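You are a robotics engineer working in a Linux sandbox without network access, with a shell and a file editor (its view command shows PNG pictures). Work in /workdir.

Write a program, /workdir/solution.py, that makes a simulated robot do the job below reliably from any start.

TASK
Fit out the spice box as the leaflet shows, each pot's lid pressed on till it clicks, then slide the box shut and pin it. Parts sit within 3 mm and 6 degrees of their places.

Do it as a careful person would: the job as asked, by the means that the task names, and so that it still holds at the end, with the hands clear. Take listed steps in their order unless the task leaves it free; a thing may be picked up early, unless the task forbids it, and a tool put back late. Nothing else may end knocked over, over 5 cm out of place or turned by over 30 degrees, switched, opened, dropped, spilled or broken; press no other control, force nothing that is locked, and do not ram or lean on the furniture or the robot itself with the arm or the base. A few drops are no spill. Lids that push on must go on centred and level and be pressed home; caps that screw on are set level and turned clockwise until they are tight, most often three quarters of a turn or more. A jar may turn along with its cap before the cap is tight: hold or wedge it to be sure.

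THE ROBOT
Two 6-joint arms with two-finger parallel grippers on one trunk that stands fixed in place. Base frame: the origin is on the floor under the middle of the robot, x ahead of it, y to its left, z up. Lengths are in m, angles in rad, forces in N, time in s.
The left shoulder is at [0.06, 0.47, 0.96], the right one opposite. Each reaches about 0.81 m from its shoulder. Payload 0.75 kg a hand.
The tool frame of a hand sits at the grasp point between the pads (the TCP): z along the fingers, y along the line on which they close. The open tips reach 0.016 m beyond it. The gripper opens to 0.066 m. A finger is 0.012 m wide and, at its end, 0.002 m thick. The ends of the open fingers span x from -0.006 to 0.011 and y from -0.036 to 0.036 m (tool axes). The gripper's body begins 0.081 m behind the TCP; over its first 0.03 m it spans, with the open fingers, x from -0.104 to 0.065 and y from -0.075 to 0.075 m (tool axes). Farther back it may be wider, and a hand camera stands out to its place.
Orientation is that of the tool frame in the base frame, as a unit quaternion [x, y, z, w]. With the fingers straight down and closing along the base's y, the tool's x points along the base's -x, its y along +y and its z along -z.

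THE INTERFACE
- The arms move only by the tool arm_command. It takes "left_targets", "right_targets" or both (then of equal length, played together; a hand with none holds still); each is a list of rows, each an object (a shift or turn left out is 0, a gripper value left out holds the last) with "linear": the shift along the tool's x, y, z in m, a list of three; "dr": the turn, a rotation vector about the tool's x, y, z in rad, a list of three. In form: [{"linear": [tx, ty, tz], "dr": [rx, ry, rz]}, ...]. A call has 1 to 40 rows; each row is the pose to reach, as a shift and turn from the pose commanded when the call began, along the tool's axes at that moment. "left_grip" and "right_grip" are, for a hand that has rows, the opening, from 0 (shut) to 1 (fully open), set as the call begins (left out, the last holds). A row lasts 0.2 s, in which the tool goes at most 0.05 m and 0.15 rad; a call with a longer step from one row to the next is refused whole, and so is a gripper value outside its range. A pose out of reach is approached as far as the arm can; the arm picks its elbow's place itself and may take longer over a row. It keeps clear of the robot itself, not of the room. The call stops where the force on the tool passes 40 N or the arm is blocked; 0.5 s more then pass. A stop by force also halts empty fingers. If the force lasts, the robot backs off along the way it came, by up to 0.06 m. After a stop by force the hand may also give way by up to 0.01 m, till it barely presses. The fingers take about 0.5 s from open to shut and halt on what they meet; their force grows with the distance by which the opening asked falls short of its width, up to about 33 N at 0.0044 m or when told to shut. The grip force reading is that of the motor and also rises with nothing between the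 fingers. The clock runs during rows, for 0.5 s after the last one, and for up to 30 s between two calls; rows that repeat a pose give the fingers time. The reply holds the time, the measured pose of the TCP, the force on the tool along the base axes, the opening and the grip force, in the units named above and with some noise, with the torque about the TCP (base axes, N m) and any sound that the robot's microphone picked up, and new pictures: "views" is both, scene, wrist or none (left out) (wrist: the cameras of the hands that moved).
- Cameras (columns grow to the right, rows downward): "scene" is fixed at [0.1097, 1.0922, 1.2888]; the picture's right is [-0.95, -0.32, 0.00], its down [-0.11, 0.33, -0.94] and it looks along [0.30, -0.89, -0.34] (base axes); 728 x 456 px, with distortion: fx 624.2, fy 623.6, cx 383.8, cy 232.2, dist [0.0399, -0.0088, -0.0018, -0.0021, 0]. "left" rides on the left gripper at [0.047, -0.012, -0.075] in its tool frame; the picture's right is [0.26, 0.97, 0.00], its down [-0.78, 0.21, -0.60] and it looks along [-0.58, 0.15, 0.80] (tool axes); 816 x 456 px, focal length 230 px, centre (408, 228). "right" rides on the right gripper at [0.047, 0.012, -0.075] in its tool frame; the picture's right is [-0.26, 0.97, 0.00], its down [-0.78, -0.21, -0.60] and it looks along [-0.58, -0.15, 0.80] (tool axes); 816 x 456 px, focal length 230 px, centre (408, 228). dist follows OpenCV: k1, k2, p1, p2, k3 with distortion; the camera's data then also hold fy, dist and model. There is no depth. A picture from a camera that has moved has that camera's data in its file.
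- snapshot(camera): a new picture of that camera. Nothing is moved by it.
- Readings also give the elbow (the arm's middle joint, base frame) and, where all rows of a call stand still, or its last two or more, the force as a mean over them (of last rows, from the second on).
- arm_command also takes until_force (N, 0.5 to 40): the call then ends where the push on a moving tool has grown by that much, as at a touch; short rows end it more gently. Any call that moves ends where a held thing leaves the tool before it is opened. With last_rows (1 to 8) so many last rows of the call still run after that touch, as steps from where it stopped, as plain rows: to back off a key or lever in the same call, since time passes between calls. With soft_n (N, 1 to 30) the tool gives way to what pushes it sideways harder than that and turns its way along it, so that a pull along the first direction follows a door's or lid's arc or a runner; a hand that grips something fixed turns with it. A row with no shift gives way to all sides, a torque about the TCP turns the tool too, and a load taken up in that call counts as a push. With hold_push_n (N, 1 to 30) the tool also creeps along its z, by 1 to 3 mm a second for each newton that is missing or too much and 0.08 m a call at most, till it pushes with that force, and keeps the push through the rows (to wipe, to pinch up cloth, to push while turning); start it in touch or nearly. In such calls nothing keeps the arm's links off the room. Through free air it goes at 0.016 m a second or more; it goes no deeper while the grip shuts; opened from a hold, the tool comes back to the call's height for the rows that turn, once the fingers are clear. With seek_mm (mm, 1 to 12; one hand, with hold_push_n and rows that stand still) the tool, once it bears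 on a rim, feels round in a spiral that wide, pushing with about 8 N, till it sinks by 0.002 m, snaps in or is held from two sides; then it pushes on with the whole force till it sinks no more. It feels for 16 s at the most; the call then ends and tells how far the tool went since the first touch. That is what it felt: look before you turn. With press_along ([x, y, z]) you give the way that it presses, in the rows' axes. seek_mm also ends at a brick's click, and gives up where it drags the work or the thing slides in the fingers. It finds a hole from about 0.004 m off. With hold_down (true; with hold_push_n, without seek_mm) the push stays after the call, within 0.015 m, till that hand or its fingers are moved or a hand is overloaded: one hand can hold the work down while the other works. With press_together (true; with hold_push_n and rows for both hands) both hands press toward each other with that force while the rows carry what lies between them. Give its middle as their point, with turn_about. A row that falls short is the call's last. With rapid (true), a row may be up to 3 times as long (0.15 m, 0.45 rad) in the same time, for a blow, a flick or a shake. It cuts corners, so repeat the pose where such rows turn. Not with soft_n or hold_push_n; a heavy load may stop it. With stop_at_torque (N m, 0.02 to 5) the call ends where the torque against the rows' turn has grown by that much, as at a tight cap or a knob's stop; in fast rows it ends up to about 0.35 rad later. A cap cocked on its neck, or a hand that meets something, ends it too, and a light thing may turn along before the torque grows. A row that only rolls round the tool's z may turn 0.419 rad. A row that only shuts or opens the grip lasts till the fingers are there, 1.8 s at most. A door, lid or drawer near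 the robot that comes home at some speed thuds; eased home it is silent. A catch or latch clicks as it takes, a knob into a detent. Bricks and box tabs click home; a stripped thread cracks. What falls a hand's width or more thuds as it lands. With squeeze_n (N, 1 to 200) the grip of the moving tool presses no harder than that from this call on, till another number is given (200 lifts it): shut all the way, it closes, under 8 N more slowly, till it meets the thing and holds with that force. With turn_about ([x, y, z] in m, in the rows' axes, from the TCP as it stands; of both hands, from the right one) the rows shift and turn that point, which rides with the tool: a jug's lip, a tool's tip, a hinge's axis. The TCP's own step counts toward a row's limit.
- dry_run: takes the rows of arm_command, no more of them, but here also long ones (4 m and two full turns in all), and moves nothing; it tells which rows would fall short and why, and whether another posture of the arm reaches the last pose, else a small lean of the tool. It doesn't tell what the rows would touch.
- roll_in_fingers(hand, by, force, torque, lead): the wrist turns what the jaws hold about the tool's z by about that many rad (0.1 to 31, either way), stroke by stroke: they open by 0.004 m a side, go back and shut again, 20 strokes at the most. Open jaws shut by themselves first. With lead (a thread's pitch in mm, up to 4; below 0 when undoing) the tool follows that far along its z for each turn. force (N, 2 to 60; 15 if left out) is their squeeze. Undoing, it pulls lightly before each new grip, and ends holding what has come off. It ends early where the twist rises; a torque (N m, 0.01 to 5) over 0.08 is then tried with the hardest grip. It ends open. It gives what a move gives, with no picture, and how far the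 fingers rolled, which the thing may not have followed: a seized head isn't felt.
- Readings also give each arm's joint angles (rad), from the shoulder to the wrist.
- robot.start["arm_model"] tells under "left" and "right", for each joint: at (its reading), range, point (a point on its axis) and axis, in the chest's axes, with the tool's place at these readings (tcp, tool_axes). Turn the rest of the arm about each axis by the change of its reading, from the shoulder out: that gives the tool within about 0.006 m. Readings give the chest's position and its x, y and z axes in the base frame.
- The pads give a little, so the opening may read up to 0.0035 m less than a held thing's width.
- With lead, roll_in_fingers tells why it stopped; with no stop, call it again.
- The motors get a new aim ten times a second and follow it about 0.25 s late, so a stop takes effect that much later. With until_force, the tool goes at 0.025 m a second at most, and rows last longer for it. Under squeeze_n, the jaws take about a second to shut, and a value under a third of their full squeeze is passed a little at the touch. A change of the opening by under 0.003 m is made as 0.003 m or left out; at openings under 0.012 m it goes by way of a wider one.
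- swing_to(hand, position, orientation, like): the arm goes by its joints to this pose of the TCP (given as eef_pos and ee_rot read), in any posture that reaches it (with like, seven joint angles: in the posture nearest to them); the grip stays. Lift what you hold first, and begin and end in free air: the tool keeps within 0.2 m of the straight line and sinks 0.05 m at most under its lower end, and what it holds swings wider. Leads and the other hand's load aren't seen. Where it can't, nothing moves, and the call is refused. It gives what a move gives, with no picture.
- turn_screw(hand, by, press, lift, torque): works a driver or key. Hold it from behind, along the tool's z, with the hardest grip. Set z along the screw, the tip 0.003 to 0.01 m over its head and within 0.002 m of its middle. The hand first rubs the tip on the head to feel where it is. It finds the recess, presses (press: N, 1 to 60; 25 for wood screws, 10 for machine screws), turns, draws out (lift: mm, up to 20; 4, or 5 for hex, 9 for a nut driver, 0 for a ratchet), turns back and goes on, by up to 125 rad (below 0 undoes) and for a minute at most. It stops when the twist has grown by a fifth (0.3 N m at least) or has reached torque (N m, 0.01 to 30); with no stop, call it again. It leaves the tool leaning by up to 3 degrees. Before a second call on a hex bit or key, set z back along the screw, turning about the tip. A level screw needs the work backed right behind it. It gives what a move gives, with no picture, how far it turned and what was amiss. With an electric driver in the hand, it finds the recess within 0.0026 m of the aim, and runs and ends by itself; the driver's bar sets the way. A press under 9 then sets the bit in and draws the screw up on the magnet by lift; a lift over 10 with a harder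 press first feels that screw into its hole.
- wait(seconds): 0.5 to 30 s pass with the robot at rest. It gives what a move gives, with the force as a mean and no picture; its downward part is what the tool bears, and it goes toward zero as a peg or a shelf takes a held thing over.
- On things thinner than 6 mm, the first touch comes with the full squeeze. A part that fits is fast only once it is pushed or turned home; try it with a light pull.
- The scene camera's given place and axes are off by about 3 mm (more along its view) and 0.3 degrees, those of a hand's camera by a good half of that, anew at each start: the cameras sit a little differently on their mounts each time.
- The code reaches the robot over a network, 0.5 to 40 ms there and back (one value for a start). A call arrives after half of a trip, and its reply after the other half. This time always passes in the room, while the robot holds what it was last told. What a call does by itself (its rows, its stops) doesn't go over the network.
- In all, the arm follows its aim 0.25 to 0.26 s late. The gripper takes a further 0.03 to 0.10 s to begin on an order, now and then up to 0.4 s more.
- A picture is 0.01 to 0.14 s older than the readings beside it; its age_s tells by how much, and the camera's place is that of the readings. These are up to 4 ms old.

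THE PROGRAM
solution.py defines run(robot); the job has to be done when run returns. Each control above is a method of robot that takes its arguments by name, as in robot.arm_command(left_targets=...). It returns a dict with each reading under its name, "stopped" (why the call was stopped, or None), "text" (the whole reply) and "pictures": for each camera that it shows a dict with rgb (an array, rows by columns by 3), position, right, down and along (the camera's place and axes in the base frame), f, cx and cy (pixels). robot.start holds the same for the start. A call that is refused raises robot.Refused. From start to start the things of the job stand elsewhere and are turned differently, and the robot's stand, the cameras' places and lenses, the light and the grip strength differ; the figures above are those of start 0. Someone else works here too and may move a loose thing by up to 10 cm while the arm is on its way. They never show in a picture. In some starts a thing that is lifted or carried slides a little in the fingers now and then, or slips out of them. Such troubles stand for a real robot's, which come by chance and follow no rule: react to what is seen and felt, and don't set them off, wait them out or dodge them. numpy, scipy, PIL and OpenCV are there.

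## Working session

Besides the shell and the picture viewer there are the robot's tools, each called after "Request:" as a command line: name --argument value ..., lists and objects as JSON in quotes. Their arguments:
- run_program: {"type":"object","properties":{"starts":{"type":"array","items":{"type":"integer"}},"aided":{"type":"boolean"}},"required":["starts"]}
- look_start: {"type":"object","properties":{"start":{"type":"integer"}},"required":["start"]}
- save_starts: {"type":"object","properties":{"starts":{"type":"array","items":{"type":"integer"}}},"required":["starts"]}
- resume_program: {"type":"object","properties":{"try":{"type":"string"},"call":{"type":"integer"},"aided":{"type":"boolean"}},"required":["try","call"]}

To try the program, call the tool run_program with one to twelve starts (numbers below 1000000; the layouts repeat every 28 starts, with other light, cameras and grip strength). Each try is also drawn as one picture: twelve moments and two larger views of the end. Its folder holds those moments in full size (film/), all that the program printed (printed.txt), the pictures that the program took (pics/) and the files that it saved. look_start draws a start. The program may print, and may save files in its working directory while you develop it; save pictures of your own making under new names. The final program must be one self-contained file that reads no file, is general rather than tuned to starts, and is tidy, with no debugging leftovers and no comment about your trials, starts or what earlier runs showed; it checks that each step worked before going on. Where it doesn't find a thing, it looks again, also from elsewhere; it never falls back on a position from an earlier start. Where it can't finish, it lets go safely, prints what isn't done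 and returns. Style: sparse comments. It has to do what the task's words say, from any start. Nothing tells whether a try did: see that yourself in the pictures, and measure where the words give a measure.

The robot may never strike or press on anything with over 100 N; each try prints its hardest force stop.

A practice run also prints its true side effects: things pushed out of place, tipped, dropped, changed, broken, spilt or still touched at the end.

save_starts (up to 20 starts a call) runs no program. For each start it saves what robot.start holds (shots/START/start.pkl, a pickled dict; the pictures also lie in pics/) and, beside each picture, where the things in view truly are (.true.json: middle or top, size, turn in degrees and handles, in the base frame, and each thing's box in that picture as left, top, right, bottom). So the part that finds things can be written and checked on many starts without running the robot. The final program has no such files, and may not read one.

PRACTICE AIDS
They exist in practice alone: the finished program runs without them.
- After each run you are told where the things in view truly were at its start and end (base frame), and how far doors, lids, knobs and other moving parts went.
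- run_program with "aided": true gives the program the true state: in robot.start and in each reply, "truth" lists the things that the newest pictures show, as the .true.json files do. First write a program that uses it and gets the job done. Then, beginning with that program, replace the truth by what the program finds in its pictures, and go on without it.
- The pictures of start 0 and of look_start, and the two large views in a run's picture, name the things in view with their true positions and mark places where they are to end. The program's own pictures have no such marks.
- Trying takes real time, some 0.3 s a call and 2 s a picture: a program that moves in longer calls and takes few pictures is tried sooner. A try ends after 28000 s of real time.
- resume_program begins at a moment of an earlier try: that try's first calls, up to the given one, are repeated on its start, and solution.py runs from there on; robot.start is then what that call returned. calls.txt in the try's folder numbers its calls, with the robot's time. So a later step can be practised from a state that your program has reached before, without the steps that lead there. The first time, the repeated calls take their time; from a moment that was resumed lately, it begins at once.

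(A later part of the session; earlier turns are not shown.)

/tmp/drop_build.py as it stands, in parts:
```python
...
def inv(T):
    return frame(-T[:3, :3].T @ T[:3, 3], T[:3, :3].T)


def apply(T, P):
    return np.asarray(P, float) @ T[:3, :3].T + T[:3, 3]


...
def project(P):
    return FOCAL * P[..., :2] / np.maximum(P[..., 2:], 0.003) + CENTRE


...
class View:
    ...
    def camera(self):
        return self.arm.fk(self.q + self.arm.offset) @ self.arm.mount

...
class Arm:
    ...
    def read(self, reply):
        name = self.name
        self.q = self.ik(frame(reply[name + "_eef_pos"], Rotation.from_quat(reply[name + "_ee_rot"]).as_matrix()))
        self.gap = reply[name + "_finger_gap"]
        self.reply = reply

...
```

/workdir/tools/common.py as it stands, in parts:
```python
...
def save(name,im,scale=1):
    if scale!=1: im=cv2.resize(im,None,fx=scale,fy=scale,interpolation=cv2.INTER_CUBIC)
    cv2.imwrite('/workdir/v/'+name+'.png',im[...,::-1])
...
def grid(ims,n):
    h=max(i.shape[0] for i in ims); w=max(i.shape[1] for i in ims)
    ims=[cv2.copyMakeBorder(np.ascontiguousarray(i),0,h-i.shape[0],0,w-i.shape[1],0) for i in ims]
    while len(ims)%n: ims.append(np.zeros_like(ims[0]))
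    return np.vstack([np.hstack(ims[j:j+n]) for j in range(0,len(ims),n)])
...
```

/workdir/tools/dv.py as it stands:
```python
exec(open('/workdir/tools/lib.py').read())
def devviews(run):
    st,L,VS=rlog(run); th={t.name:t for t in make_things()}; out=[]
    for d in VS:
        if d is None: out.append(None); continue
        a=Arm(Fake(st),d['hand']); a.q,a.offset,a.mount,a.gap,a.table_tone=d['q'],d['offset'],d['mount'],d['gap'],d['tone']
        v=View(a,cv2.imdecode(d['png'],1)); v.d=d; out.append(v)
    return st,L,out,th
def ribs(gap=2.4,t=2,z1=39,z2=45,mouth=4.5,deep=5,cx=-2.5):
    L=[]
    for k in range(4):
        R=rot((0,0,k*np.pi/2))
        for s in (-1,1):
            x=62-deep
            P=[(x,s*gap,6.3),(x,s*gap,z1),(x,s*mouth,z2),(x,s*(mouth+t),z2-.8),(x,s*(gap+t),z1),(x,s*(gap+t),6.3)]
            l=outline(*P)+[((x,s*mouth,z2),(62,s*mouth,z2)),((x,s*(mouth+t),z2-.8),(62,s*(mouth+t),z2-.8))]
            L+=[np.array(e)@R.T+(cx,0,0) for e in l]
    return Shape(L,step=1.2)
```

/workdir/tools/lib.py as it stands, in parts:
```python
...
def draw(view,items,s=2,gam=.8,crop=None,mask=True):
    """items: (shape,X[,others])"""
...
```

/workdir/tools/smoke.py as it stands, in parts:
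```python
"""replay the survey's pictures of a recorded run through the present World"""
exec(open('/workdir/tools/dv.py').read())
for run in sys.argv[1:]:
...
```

View /workdir/v/a.png

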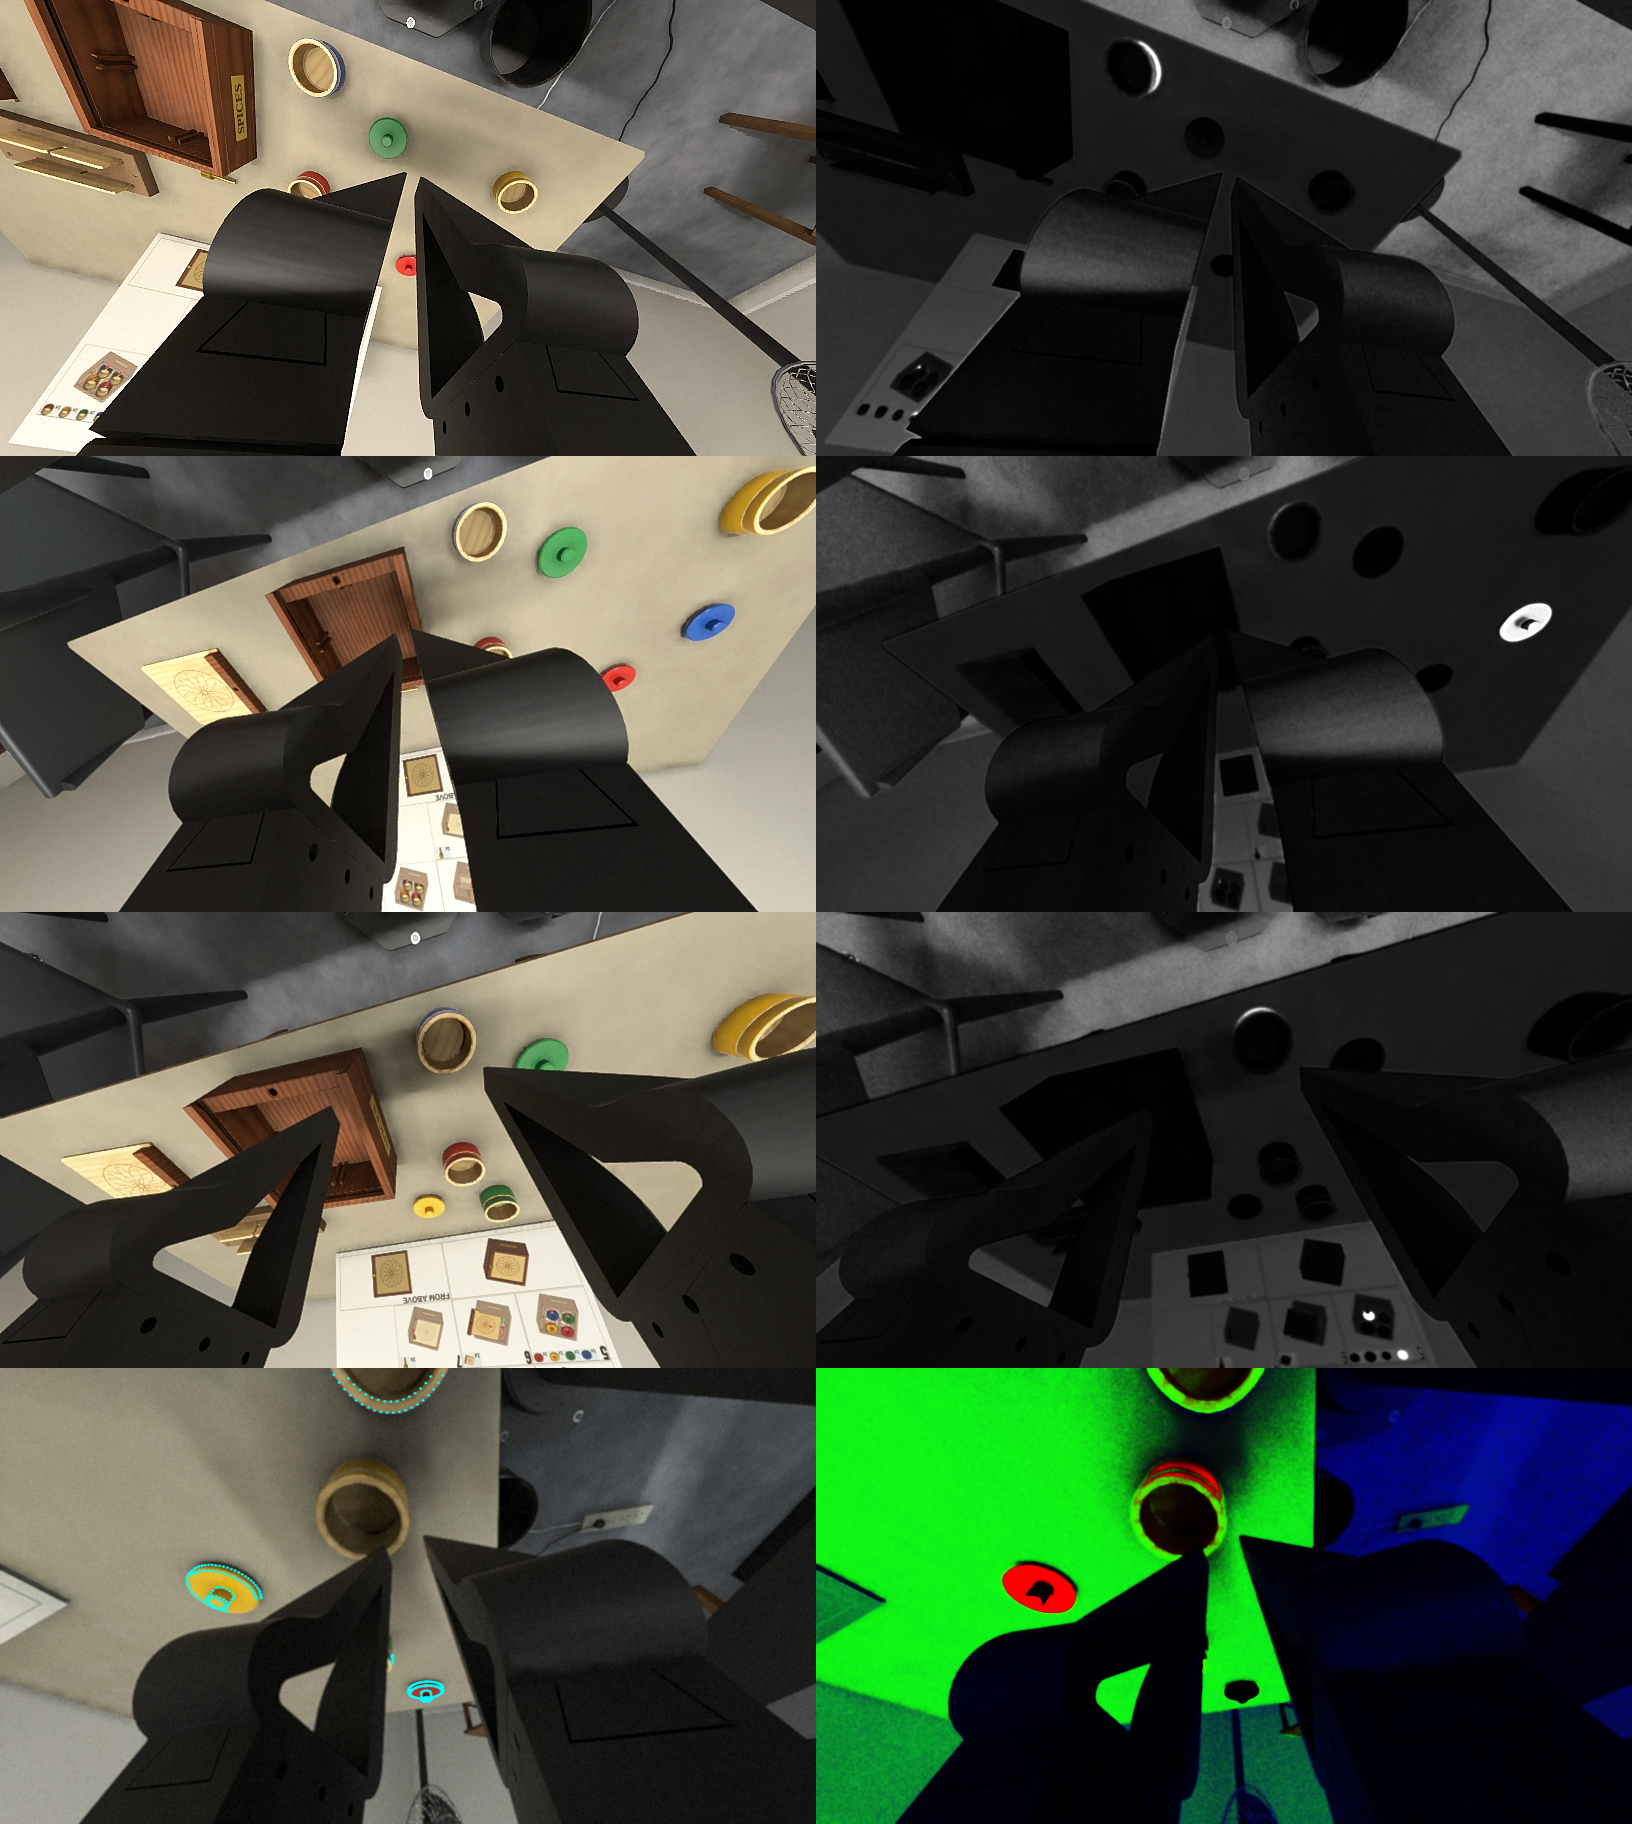

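```bash
cd /workdir; export OMP_NUM_THREADS=1 OPENBLAS_NUM_THREADS=1; grep -A40 "DROPPED pin" runs/027_start0/notes.txt | tail -27 | sed -E 's/ +/ /g' | cut -c1-150; cat > /tmp/t6.py <<'EOF'
exec(open('/workdir/tools/dv.py').read())
ims=[]
for run,name,ks,P in (('027_start0','pin',(193,194,196,197,199,200),(.653,-.27,.755)),('027_start4','blue pot',(92,93,94,95,106,107),(.41,-.289,.796))):
  st,L,V,th=devviews(run)
  for k in ks:
    v=V[k]; P=(0.3499,-.1015,.79) if 0 else P
    if name=='blue pot': P=apply(v.camera@v.d['X']['box'],(-.04,-.03,.056))
    ims.append(draw(v,[(th[n].shape,X) for n,X in v.d['X'].items() if n==name],3,.8,crop=(project(apply(inv(v.camera),P)),400,400),mask=False)); cv2.putText(ims[-1],'v%d'%k,(5,20),0,.7,(255,255,255),2)
save('a',grid(ims,4))
EOF
python3 /tmp/t6.py
```

```text
[724 v198] track rack q 0.76 seen 0.21 like 0.00 False
[724 v198] track pin q 0.42 seen 0.73 like 0.48 False
[724 v198] take pin False [ 0. 0. -0.1 -0. 0. 0. ]
[727 v199] fetch pin None
[727 v199] relocate pin present inf ('right', np.float64(1.09), 0.45, array([ 468. , -520. , -1570.8]), 'total 1.71')
[729 v200] track rack q 0.71 seen 0.23 like 0.00 False
[729 v200] track pin q 0.55 seen 0.73 like 0.50 False
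[729 v200] take pin False [ 0. -0. -0. -0.1 0. 0. ]
[732 v201] track pin q 0.73 seen 0.73 like 0.63 [ 4.1 -4. 2.1 -69.9 8.3 -0.1]
[732 v201] fetch pin None
[732 v201] relocate pin present inf ('right', np.float64(1.11), 0.45, array([ 468. , -520. , -1570.8]), 'total 1.71')
[734 v202] track rack q 0.82 seen 0.19 like 0.00 False
[734 v202] track pin q 0.56 seen 0.74 like 0.53 False
[734 v202] take pin True [ 0. 0.9 -0.2 12.6 0. -0. ]
[740 v203] track rack q 0.76 seen 0.18 like 0.00 False
[740 v203] track pin q 0.47 seen 0.72 like 0.46 False
[740 v203] take pin True [ 0. 9.4 297.9 -3088.3 0. 0. ]
[741 v203] fetch pin None
[741 v203] TROUBLE no hand can look at that place
[742 v203] fetch pin None
[742 v203] TROUBLE no hand can look at that place
[743 v203] fetch pin None
[743 v203] TROUBLE no hand can look at that place
[744 v203] fetch pin None
[744 v203] TROUBLE no hand can look at that place
[744 v203] fetch pin None
[744 v203] TROUBLE no hand can look at that place
```

View /workdir/v/a.png

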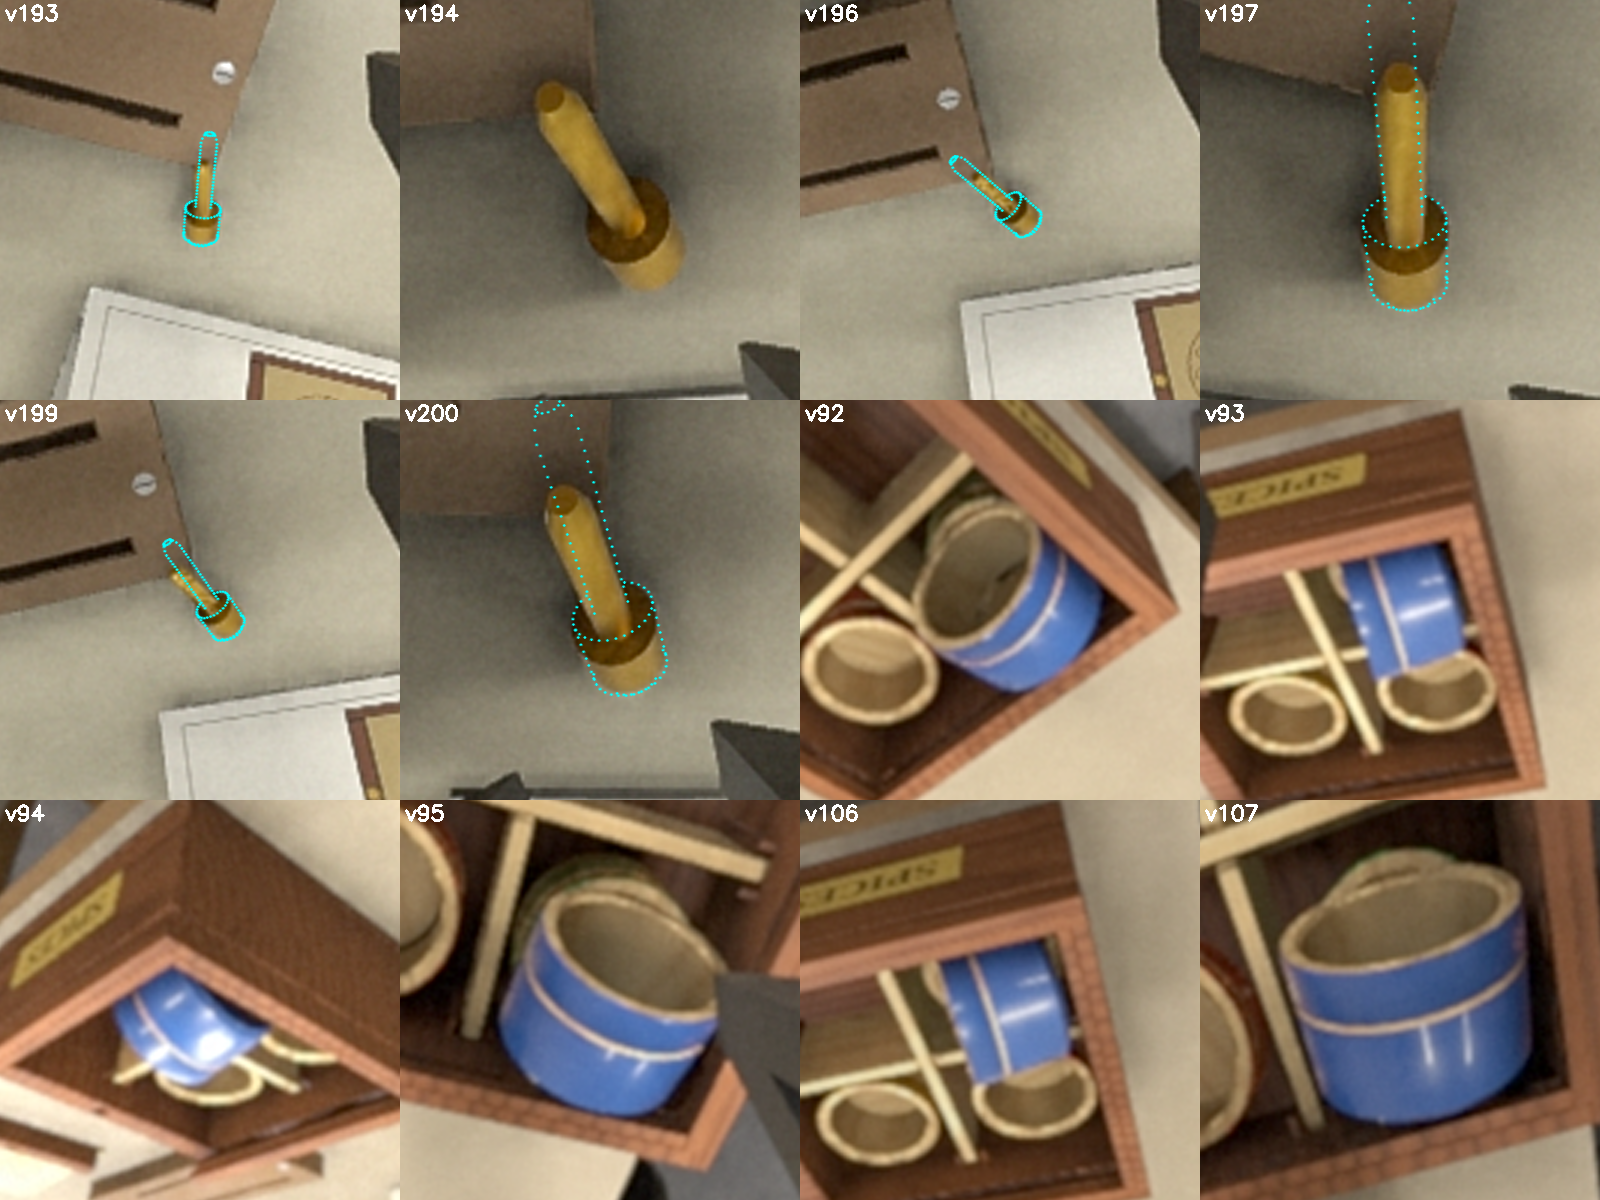

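```bash
cd /workdir; wc -l src/*; cat src/00_head.py src/10_shapes.py
```

```text
    84 src/00_head.py
   211 src/10_shapes.py
   208 src/20_vision.py
   240 src/30_arm.py
   431 src/40_world.py
   290 src/50_hands.py
   127 src/55_room.py
   407 src/60_job.py
  1998 total
"""Fit out the spice box: dividers, pots, pot lids, sliding lid and pin."""
from collections import namedtuple
from functools import lru_cache

import cv2
import numpy as np
from scipy.ndimage import gaussian_filter1d
from scipy.spatial.transform import Rotation

MM = 0.001
DEG = np.pi / 180
UP = np.array([0.0, 0.0, 1.0])
RNG = np.random.default_rng(0)


# ---------------------------------------------------------------- geometry

def unit(v):
    v = np.asarray(v, float)
    return v / np.maximum(np.linalg.norm(v, axis=-1, keepdims=True), 1e-12)


def wrap(a):
    return (a + np.pi) % (2 * np.pi) - np.pi


def rot(v):
    return cv2.Rodrigues(np.array(v, float))[0]


def rotvec(R):
    return Rotation.from_matrix(R[:3, :3]).as_rotvec()


def frame(p=(0, 0, 0), R=None):
    T = np.eye(4)
    T[:3, 3] = p
    if R is not None:
        T[:3, :3] = R
    return T


def upright(x, y, z, yaw=0.0):
    return frame((x, y, z), rot((0, 0, yaw)))


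def inv(T):
    return frame(-T[:3, :3].T @ T[:3, 3], T[:3, :3].T)


def apply(T, P):
    return np.asarray(P, float) @ T[:3, :3].T + T[:3, 3]


def placed(poses, P):
    return P @ np.swapaxes(poses[..., :3, :3], -1, -2) + poses[..., None, :3, 3]


def nudge(d):
    return frame(d[:3], rot(d[3:]))


def twist(T):
    return np.r_[T[:3, 3], rotvec(T)]


def yaw_of(T):
    return np.arctan2(T[1, 0], T[0, 0])


def shifted(T, d):
    return frame(T[:3, 3] + d, T[:3, :3])


def moved(T, d):
    """Poses shifted and turned, along the base axes and about their own origins."""
    T = np.array(T)
    T[..., :3, :3] = Rotation.from_rotvec(d[..., 3:]).as_matrix() @ T[..., :3, :3]
    T[..., :3, 3] += d[..., :3]
    return T


def heading(a):
    return np.array([np.cos(a), np.sin(a), 0.0])
# ---------------------------------------------------------------- shapes

NEAR, BOTH, FAR = 1, 0, -1


class Shape:
    """A part in its own frame, given in mm.

    lines are edges (a, b); rings are circular edges (radius, z, the side that shows, x, y); faint ones need not show.
    drums are solids about z (radius, z, radius, z); blocks are solids (low corner, high corner).
    skin maps a colour to points that have it; a fit of the quality `clear` convinces without the colours.
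    """

    def __init__(self, lines=(), rings=(), faint=(), drums=(), blocks=(), skin=None, step=3.5, clear=0.7):
        self.drums = np.array(drums, float).reshape(-1, 4) * MM
        self.blocks = np.array(blocks, float).reshape(-1, 2, 3) * MM
        self.skin = {colour: np.array(points, float) * MM for colour, points in (skin or {}).items()}
        self.step, self.clear = step * MM, clear
        parts = [self.along(np.array(a) * MM, np.array(b) * MM) for a, b in lines]
        for k, (radius, z, side, *centre) in enumerate([*rings, *faint]):
            a = np.linspace(0, 2 * np.pi, max(12, int(2 * np.pi * radius / step)), endpoint=False)
            out = np.c_[np.cos(a), np.sin(a), 0 * a]
            parts.append(((radius * out + (*(centre or (0, 0)), z)) * MM, np.cross(UP, out), side * out, np.full(len(a), k < len(rings))))
        self.points, self.tangents, self.facing, self.sure = (np.concatenate(column) for column in zip(*parts))
        self.low, self.high = self.points.min(0), self.points.max(0)
        self.middle = (self.low + self.high) / 2
        self.radius = np.hypot(*self.points[:, :2].T).max()

    def along(self, a, b):
        n = max(1, int(np.linalg.norm(b - a) / self.step))
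        return a + np.outer((np.arange(n) + 0.5) / n, b - a), np.tile(unit(b - a), (n, 1)), np.zeros((n, 3)), np.ones(n, bool)

    def edges(self, eye):
        """The edge points that face `eye`, the outline of the drums included; their tangents; which are sure to show."""
        parts = [(self.points, self.tangents, self.facing, self.sure)]
        far, towards = np.hypot(*eye[:2]), np.arctan2(eye[1], eye[0])
        for r0, z0, r1, z1 in self.drums:
            r = r0 + (r1 - r0) * (eye[2] - z0) / (z1 - z0)
            if abs(r) < 0.9 * far:
                for side in (-1, 1):
                    out = heading(towards + side * np.arccos(r / far))
                    parts.append(self.along(r0 * out + z0 * UP, r1 * out + z1 * UP))
        P, T, facing, sure = (np.concatenate(column) for column in zip(*parts))
        keep = ((facing * (eye - P)).sum(1) >= 0) & ~self.hides(P, eye)
        return P[keep], T[keep], sure[keep]

    def hides(self, P, eye, shrink=0.4 * MM):
        """Which points the solids hide from `eye`."""
        d = eye - P
        d[np.abs(d) < 1e-9] = 1e-9
        hidden = np.zeros(len(P), bool)
        for low, high in self.blocks:
            a, b = (low + shrink - P) / d, (high - shrink - P) / d
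            hidden |= np.maximum(np.minimum(a, b).max(1), 0) < np.minimum(np.maximum(a, b).min(1), 1)
        for r0, z0, r1, z1 in self.drums:
            square = (d[:, :2] ** 2).sum(1)
            mid = -(P[:, :2] * d[:, :2]).sum(1) / square
            half = np.sqrt(np.maximum(mid ** 2 - ((P[:, :2] ** 2).sum(1) - (min(r0, r1) - shrink) ** 2) / square, 0))
            a, b = (z0 + shrink - P[:, 2]) / d[:, 2], (z1 - shrink - P[:, 2]) / d[:, 2]
            hidden |= np.maximum(np.maximum(np.minimum(a, b), mid - half), 0) < np.minimum(np.maximum(a, b), mid + half)
        return hidden

    def distance(self, P, sideways=1.0):
        """How near the points come to the solids, up to 3 cm; distance sideways is scaled by `sideways`."""
        P = P[(np.abs(P - self.middle) < self.high - self.middle + 0.03).all(1)]
        gaps = [(np.abs(P - (low + high) / 2) - (high - low) / 2) * (sideways, sideways, 1) for low, high in self.blocks]
        gaps += [np.c_[(np.hypot(P[:, 0], P[:, 1]) - max(r0, r1)) * sideways, np.abs(P[:, 2] - (z0 + z1) / 2) - (z1 - z0) / 2]
                 for r0, z0, r1, z1 in self.drums]
        return min((np.linalg.norm(np.maximum(g, 0), axis=1) + np.minimum(g.max(1), 0)).min(initial=0.03) for g in gaps)


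def mirrored(lines, *axes):
    lines = np.array(lines, float)
    for axis in axes:
        lines = np.vstack([lines, lines * np.where(np.arange(3) == axis, -1, 1)])
    return list(lines)


def outline(*corners):
    return list(zip(corners[:-1], corners[1:]))


def spots(xs, ys, z):
    return [(x, y, z) for x in xs for y in ys]


def circlet(radius, z, n=8):
    return [radius * heading(2 * np.pi * k / n) + z * UP for k in range(n)]


def box_parts():
    a, b, top, sill, floor = 73.6, 71.0, 68.7, 55.8, 6.3
    lines = mirrored(outline((-64.5, 62, top), (a, 62, top), (a, b, top), (-a, b, top), (-a, b, 0), (a, b, 0), (a, b, top))
                     + [((-64.5, 62, floor), (59.4, 62, floor)), ((-a, 0, top), (-a, b, top)),
                        ((-64.5, 0, top), (-64.5, 62, top)), ((a, 0, sill), (a, 62, sill)),
                        ((59.4, 0, sill), (59.4, 62, sill))]
                     + [((x, 0, z), (x, y, z)) for x, y, z in ((a, b, 0), (-a, b, 0), (-64.5, 62, floor), (59.4, 62, floor))], 1)
    blocks = [((-a, -b, 0), (a, b, floor)), ((-a, -b, 0), (a, -62, top)), ((-a, 62, 0), (a, b, top)),
              ((-a, -b, 0), (-64.5, b, top)), ((59.4, -b, 0), (a, b, sill))]
    skin = spots((-69,), (-60, -20, 20, 60), top) + spots((-60, -30, 0, 30, 60), (-66.5, 66.5), top) + spots((66,), (-40, 40), sill)
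    return lines, [(4.0, sill, BOTH, 66.5, 0)], blocks, skin


def box_shape():
    lines, rings, blocks, skin = box_parts()
    return Shape(lines, rings, blocks=blocks, skin={"walnut": skin})


def filled_box_shape(lids):
    """The box with its dividers, and with shut pots at the places (x, y) in `lids`."""
    lines, rings, blocks, skin = box_parts()
    lines += mirrored([((-59, 2, 44), (54, 2, 44))] + outline((-64.5, 0, 62.7), (-64.5, 62, 62.7), (73.6, 62, 62.7)), 1)
    lines += [((x, -57, 44), (x, 57, 44)) for x in (-4.5, -0.5)]
    rings += [(*ring, x, y) for x, y in lids for ring in ((25, 41.1, NEAR), (25, 42, FAR), (7, 53, FAR))]
    return Shape(lines, rings, blocks=blocks + [((-64.5, -62, 0), (59.4, 62, 37))], skin={"walnut": skin}, step=3, clear=0.5)


def shut_box_shape():
    (lines, _, blocks, skin), (cover_lines, rings, cover_blocks) = box_parts(), cover_parts(2.5, 57)
    return Shape(lines + cover_lines, rings, blocks=blocks + cover_blocks, skin={"walnut": skin[:-2] + spots((66,), (-40, 40), 74.5)})


def cover_parts(x=0.0, z=0.0):
    a, b, plate, top = 71.0, 65.5, 5.0, 17.5
    lines = mirrored([((-65, b, 3.6), (a, b, 3.6)), ((-65, b, 0), (a, b, 0)), ((a, 0, 0), (a, b, 0)),
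                      ((-a, 0, 3), (-a, 59, 3)), ((a, 61.3, plate), (a, 61.3, top))]
                     + outline((a, 0, top), (a, 61.3, top), (57, 61.3, top), (57, 0, top))
                     + outline((57, 61.3, top), (57, 61.3, plate), (57, 0, plate)) + [((57, 61.3, plate), (a, 61.3, plate))], 1)
    blocks = [((-68, -b, 0), (a, b, 3.6)), ((-66, -64, 0), (a, 64, plate)), ((57, -61.3, 0), (a, 61.3, top))]
    rings = [(43.1, plate + z, BOTH, x - 5.2, 0), (4.0, top + z, BOTH, x + 64, 0)]
    return list(np.add(lines, (x, 0, z))), rings, list(np.add(blocks, (x, 0, z)))


def cover_shape():
    lines, rings, blocks = cover_parts()
    return Shape(lines, rings, blocks=blocks, skin={"walnut": spots((64,), (-50, -32, -15, 15, 32, 50), 17.5),
                                                    "maple": spots((-58, 40), (-52, 52), 5) + spots((-5,), (-54, 54), 5)})


def divider_edges(slot_up):
    profile = [(0, 19), (2.2, 19), (2.2, 35), (3.8, 38), (59.5, 38), (61.5, 35.8), (61.5, 2.2), (59.5, 0), (0, 0)]
    profile = [(x, 2, z if slot_up else 38 - z) for x, z in profile]
    return mirrored(outline(*profile) + [((x, 0, z), (x, y, z)) for x, y, z in profile[2:-1]], 0, 1)


def divider_shape(slot_up):
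    blocks = [((-59.5, -2, 0), (-3.8, 2, 38)), ((3.8, -2, 0), (59.5, 2, 38)), ((-61.5, -2, 2.2), (-2.2, 2, 35.8)),
              ((2.2, -2, 2.2), (61.5, 2, 35.8)), ((-9, -2, 0 if slot_up else 19), (9, 2, 19 if slot_up else 38))]
    return Shape(divider_edges(slot_up), blocks=blocks, skin={"maple": spots((-45, -30, -15, 15, 30, 45), (0,), 38)}, step=1.9)


def rack_shape(loaded):
    lines = [line for z in (0, 17) for line in outline((-35, -110, z), (35, -110, z), (35, 80, z), (-35, 80, z), (-35, -110, z))]
    lines += [((x, y, 0), (x, y, 17)) for x in (-35, 35) for y in (-110, 80)]
    blocks = [((-35, -110, 0), (35, 80, 17))]
    for x in (-20, 20) if loaded else ():
        lines += [line[:, [1, 0, 2]] + (x, 0, 6) for line in divider_edges(x < 0) if np.linalg.norm(line[1] - line[0]) > 10]
        blocks.append(((x - 2, -61.5, 6), (x + 2, 61.5, 44)))
    holes = [(3.6, 17, BOTH, x, y) for x, y in ((0, -90), (-25, -100), (25, -100), (0, 72))]
    return Shape(lines, holes, blocks=blocks,
                 skin={"oak": spots((-18, 18), (-100, -82), 17) + spots((-10, 10), (74,), 17) + spots((-31,), (-40, 0, 40), 17)})


POT_RIM = [(24.2, 32, BOTH), (20.8, 31.8, NEAR), (20.8, 31, FAR)]


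def pot_shape(colour):
    return Shape(rings=[*POT_RIM, (25, 2, BOTH)], faint=[(25, 21, NEAR), (25, 22.3, NEAR)],
                 drums=[(25, 0, 25, 31)], skin={colour: circlet(25, 10, 16), "rim": circlet(22.8, 32)}, step=2.5)


def rim_shape():
    return Shape(rings=POT_RIM, skin={"rim": circlet(22.8, 32)}, step=2.5)


def lid_shape(colour):
    return Shape(rings=[(25, 6, BOTH), (25, 9.5, FAR)], faint=[(23.5, 11, NEAR), (7, 11, NEAR), (7, 20.5, BOTH), (5.5, 22, BOTH)],
                 drums=[(25, 6, 25, 9.5), (7, 11, 7, 20.5)], skin={colour: circlet(19, 11) + circlet(12, 11, 4) + [(0, 0, 22)]}, step=2.5)


def pin_shape(tip_weight=1):
    return Shape(rings=[(6.72, 43.3, BOTH), (6.72, 31.05, BOTH), *[(1.58, 0, BOTH)] * tip_weight], faint=[(4.7, 45.2, BOTH)],
                 drums=[(1.58, 0, 2.87, 3), (2.87, 3, 2.87, 31.05), (6.72, 31.05, 6.72, 43.3)],
                 skin={"brass": circlet(4.5, 34) + circlet(4.5, 40) + circlet(1.5, 12, 4) + circlet(1.5, 23, 4)}, step=1.4)


# The finger at +y, measured from its pad, and the places of the hand cameras, in the tool frame.
FINGER_EDGES = np.array([[(-2.1, 0.15, 15.03), (-26.51, 6.83, -53.3)], [(7.68, 2.23, 16.3), (18.65, 24.85, -37.11)],
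                         [(-16.44, 7.12, -55.75), (17, 7.57, -55.83)], [(10.62, 5.79, -44.04), (19.48, 7.26, -53.47)],
                         [(-0.98, -0.02, 15.64), (7.99, 0.15, 16.01)], [(2.01, 2.04, -3.69), (10.25, 6.06, -44.08)],
                         [(1.04, 2.16, -3.05), (-17.99, 7.32, -56.34)]])
FINGER_CORNERS = np.array([(-2, 0, 16), (8, 0, 16), (8, 2.3, 16), (-2, 2.3, 16), (18.7, 25, -37), (-27, 7, -54),
                           (19, 5, -40), (25, 27, -47), (27, 7, -52), (29, 29, -57), (20, 30, -68), (-25, 30, -68), (-25, 7, -68)])
MOUNTS = {"left": nudge(np.array([0.047, -0.0126, -0.076, -0.5440, -0.4184, 1.2638])),
          "right": nudge(np.array([0.047, 0.0126, -0.076, -0.4478, -0.5823, 1.7594]))}


def fingers(points, gap):
    """Points of one finger (mm), placed on both fingers at this opening."""
    return [(points + (0, gap / MM / 2, 0)) * (1, side, 1) for side in (-1, 1)]


@lru_cache(64)
def hand_points(gap):
    """Points on the fingers and on the hand's body, in the tool frame."""
    finger = np.array([(x, y, 16 - up) for up in np.arange(0, 85, 4.0) ** 1.5 / 9.2
                       for x in np.linspace(max(-2 - 0.36 * up, -27), min(8 + 0.21 * up + 0.4 * max(up - 53, 0), 29), 4)
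                       for y in (0.097 * up, min(2.3 + 0.425 * up, 30))])
    body = spots(np.linspace(-104, 65, 12), np.linspace(-75, 75, 11), -77)
    body += [p for z in (-110, -150, -200) for p in spots((-112, 70), np.linspace(-80, 80, 6), z) + spots((-60, -20, 20), (-80, 80), z)]
    return np.vstack([*fingers(finger, gap), body]) * MM
```

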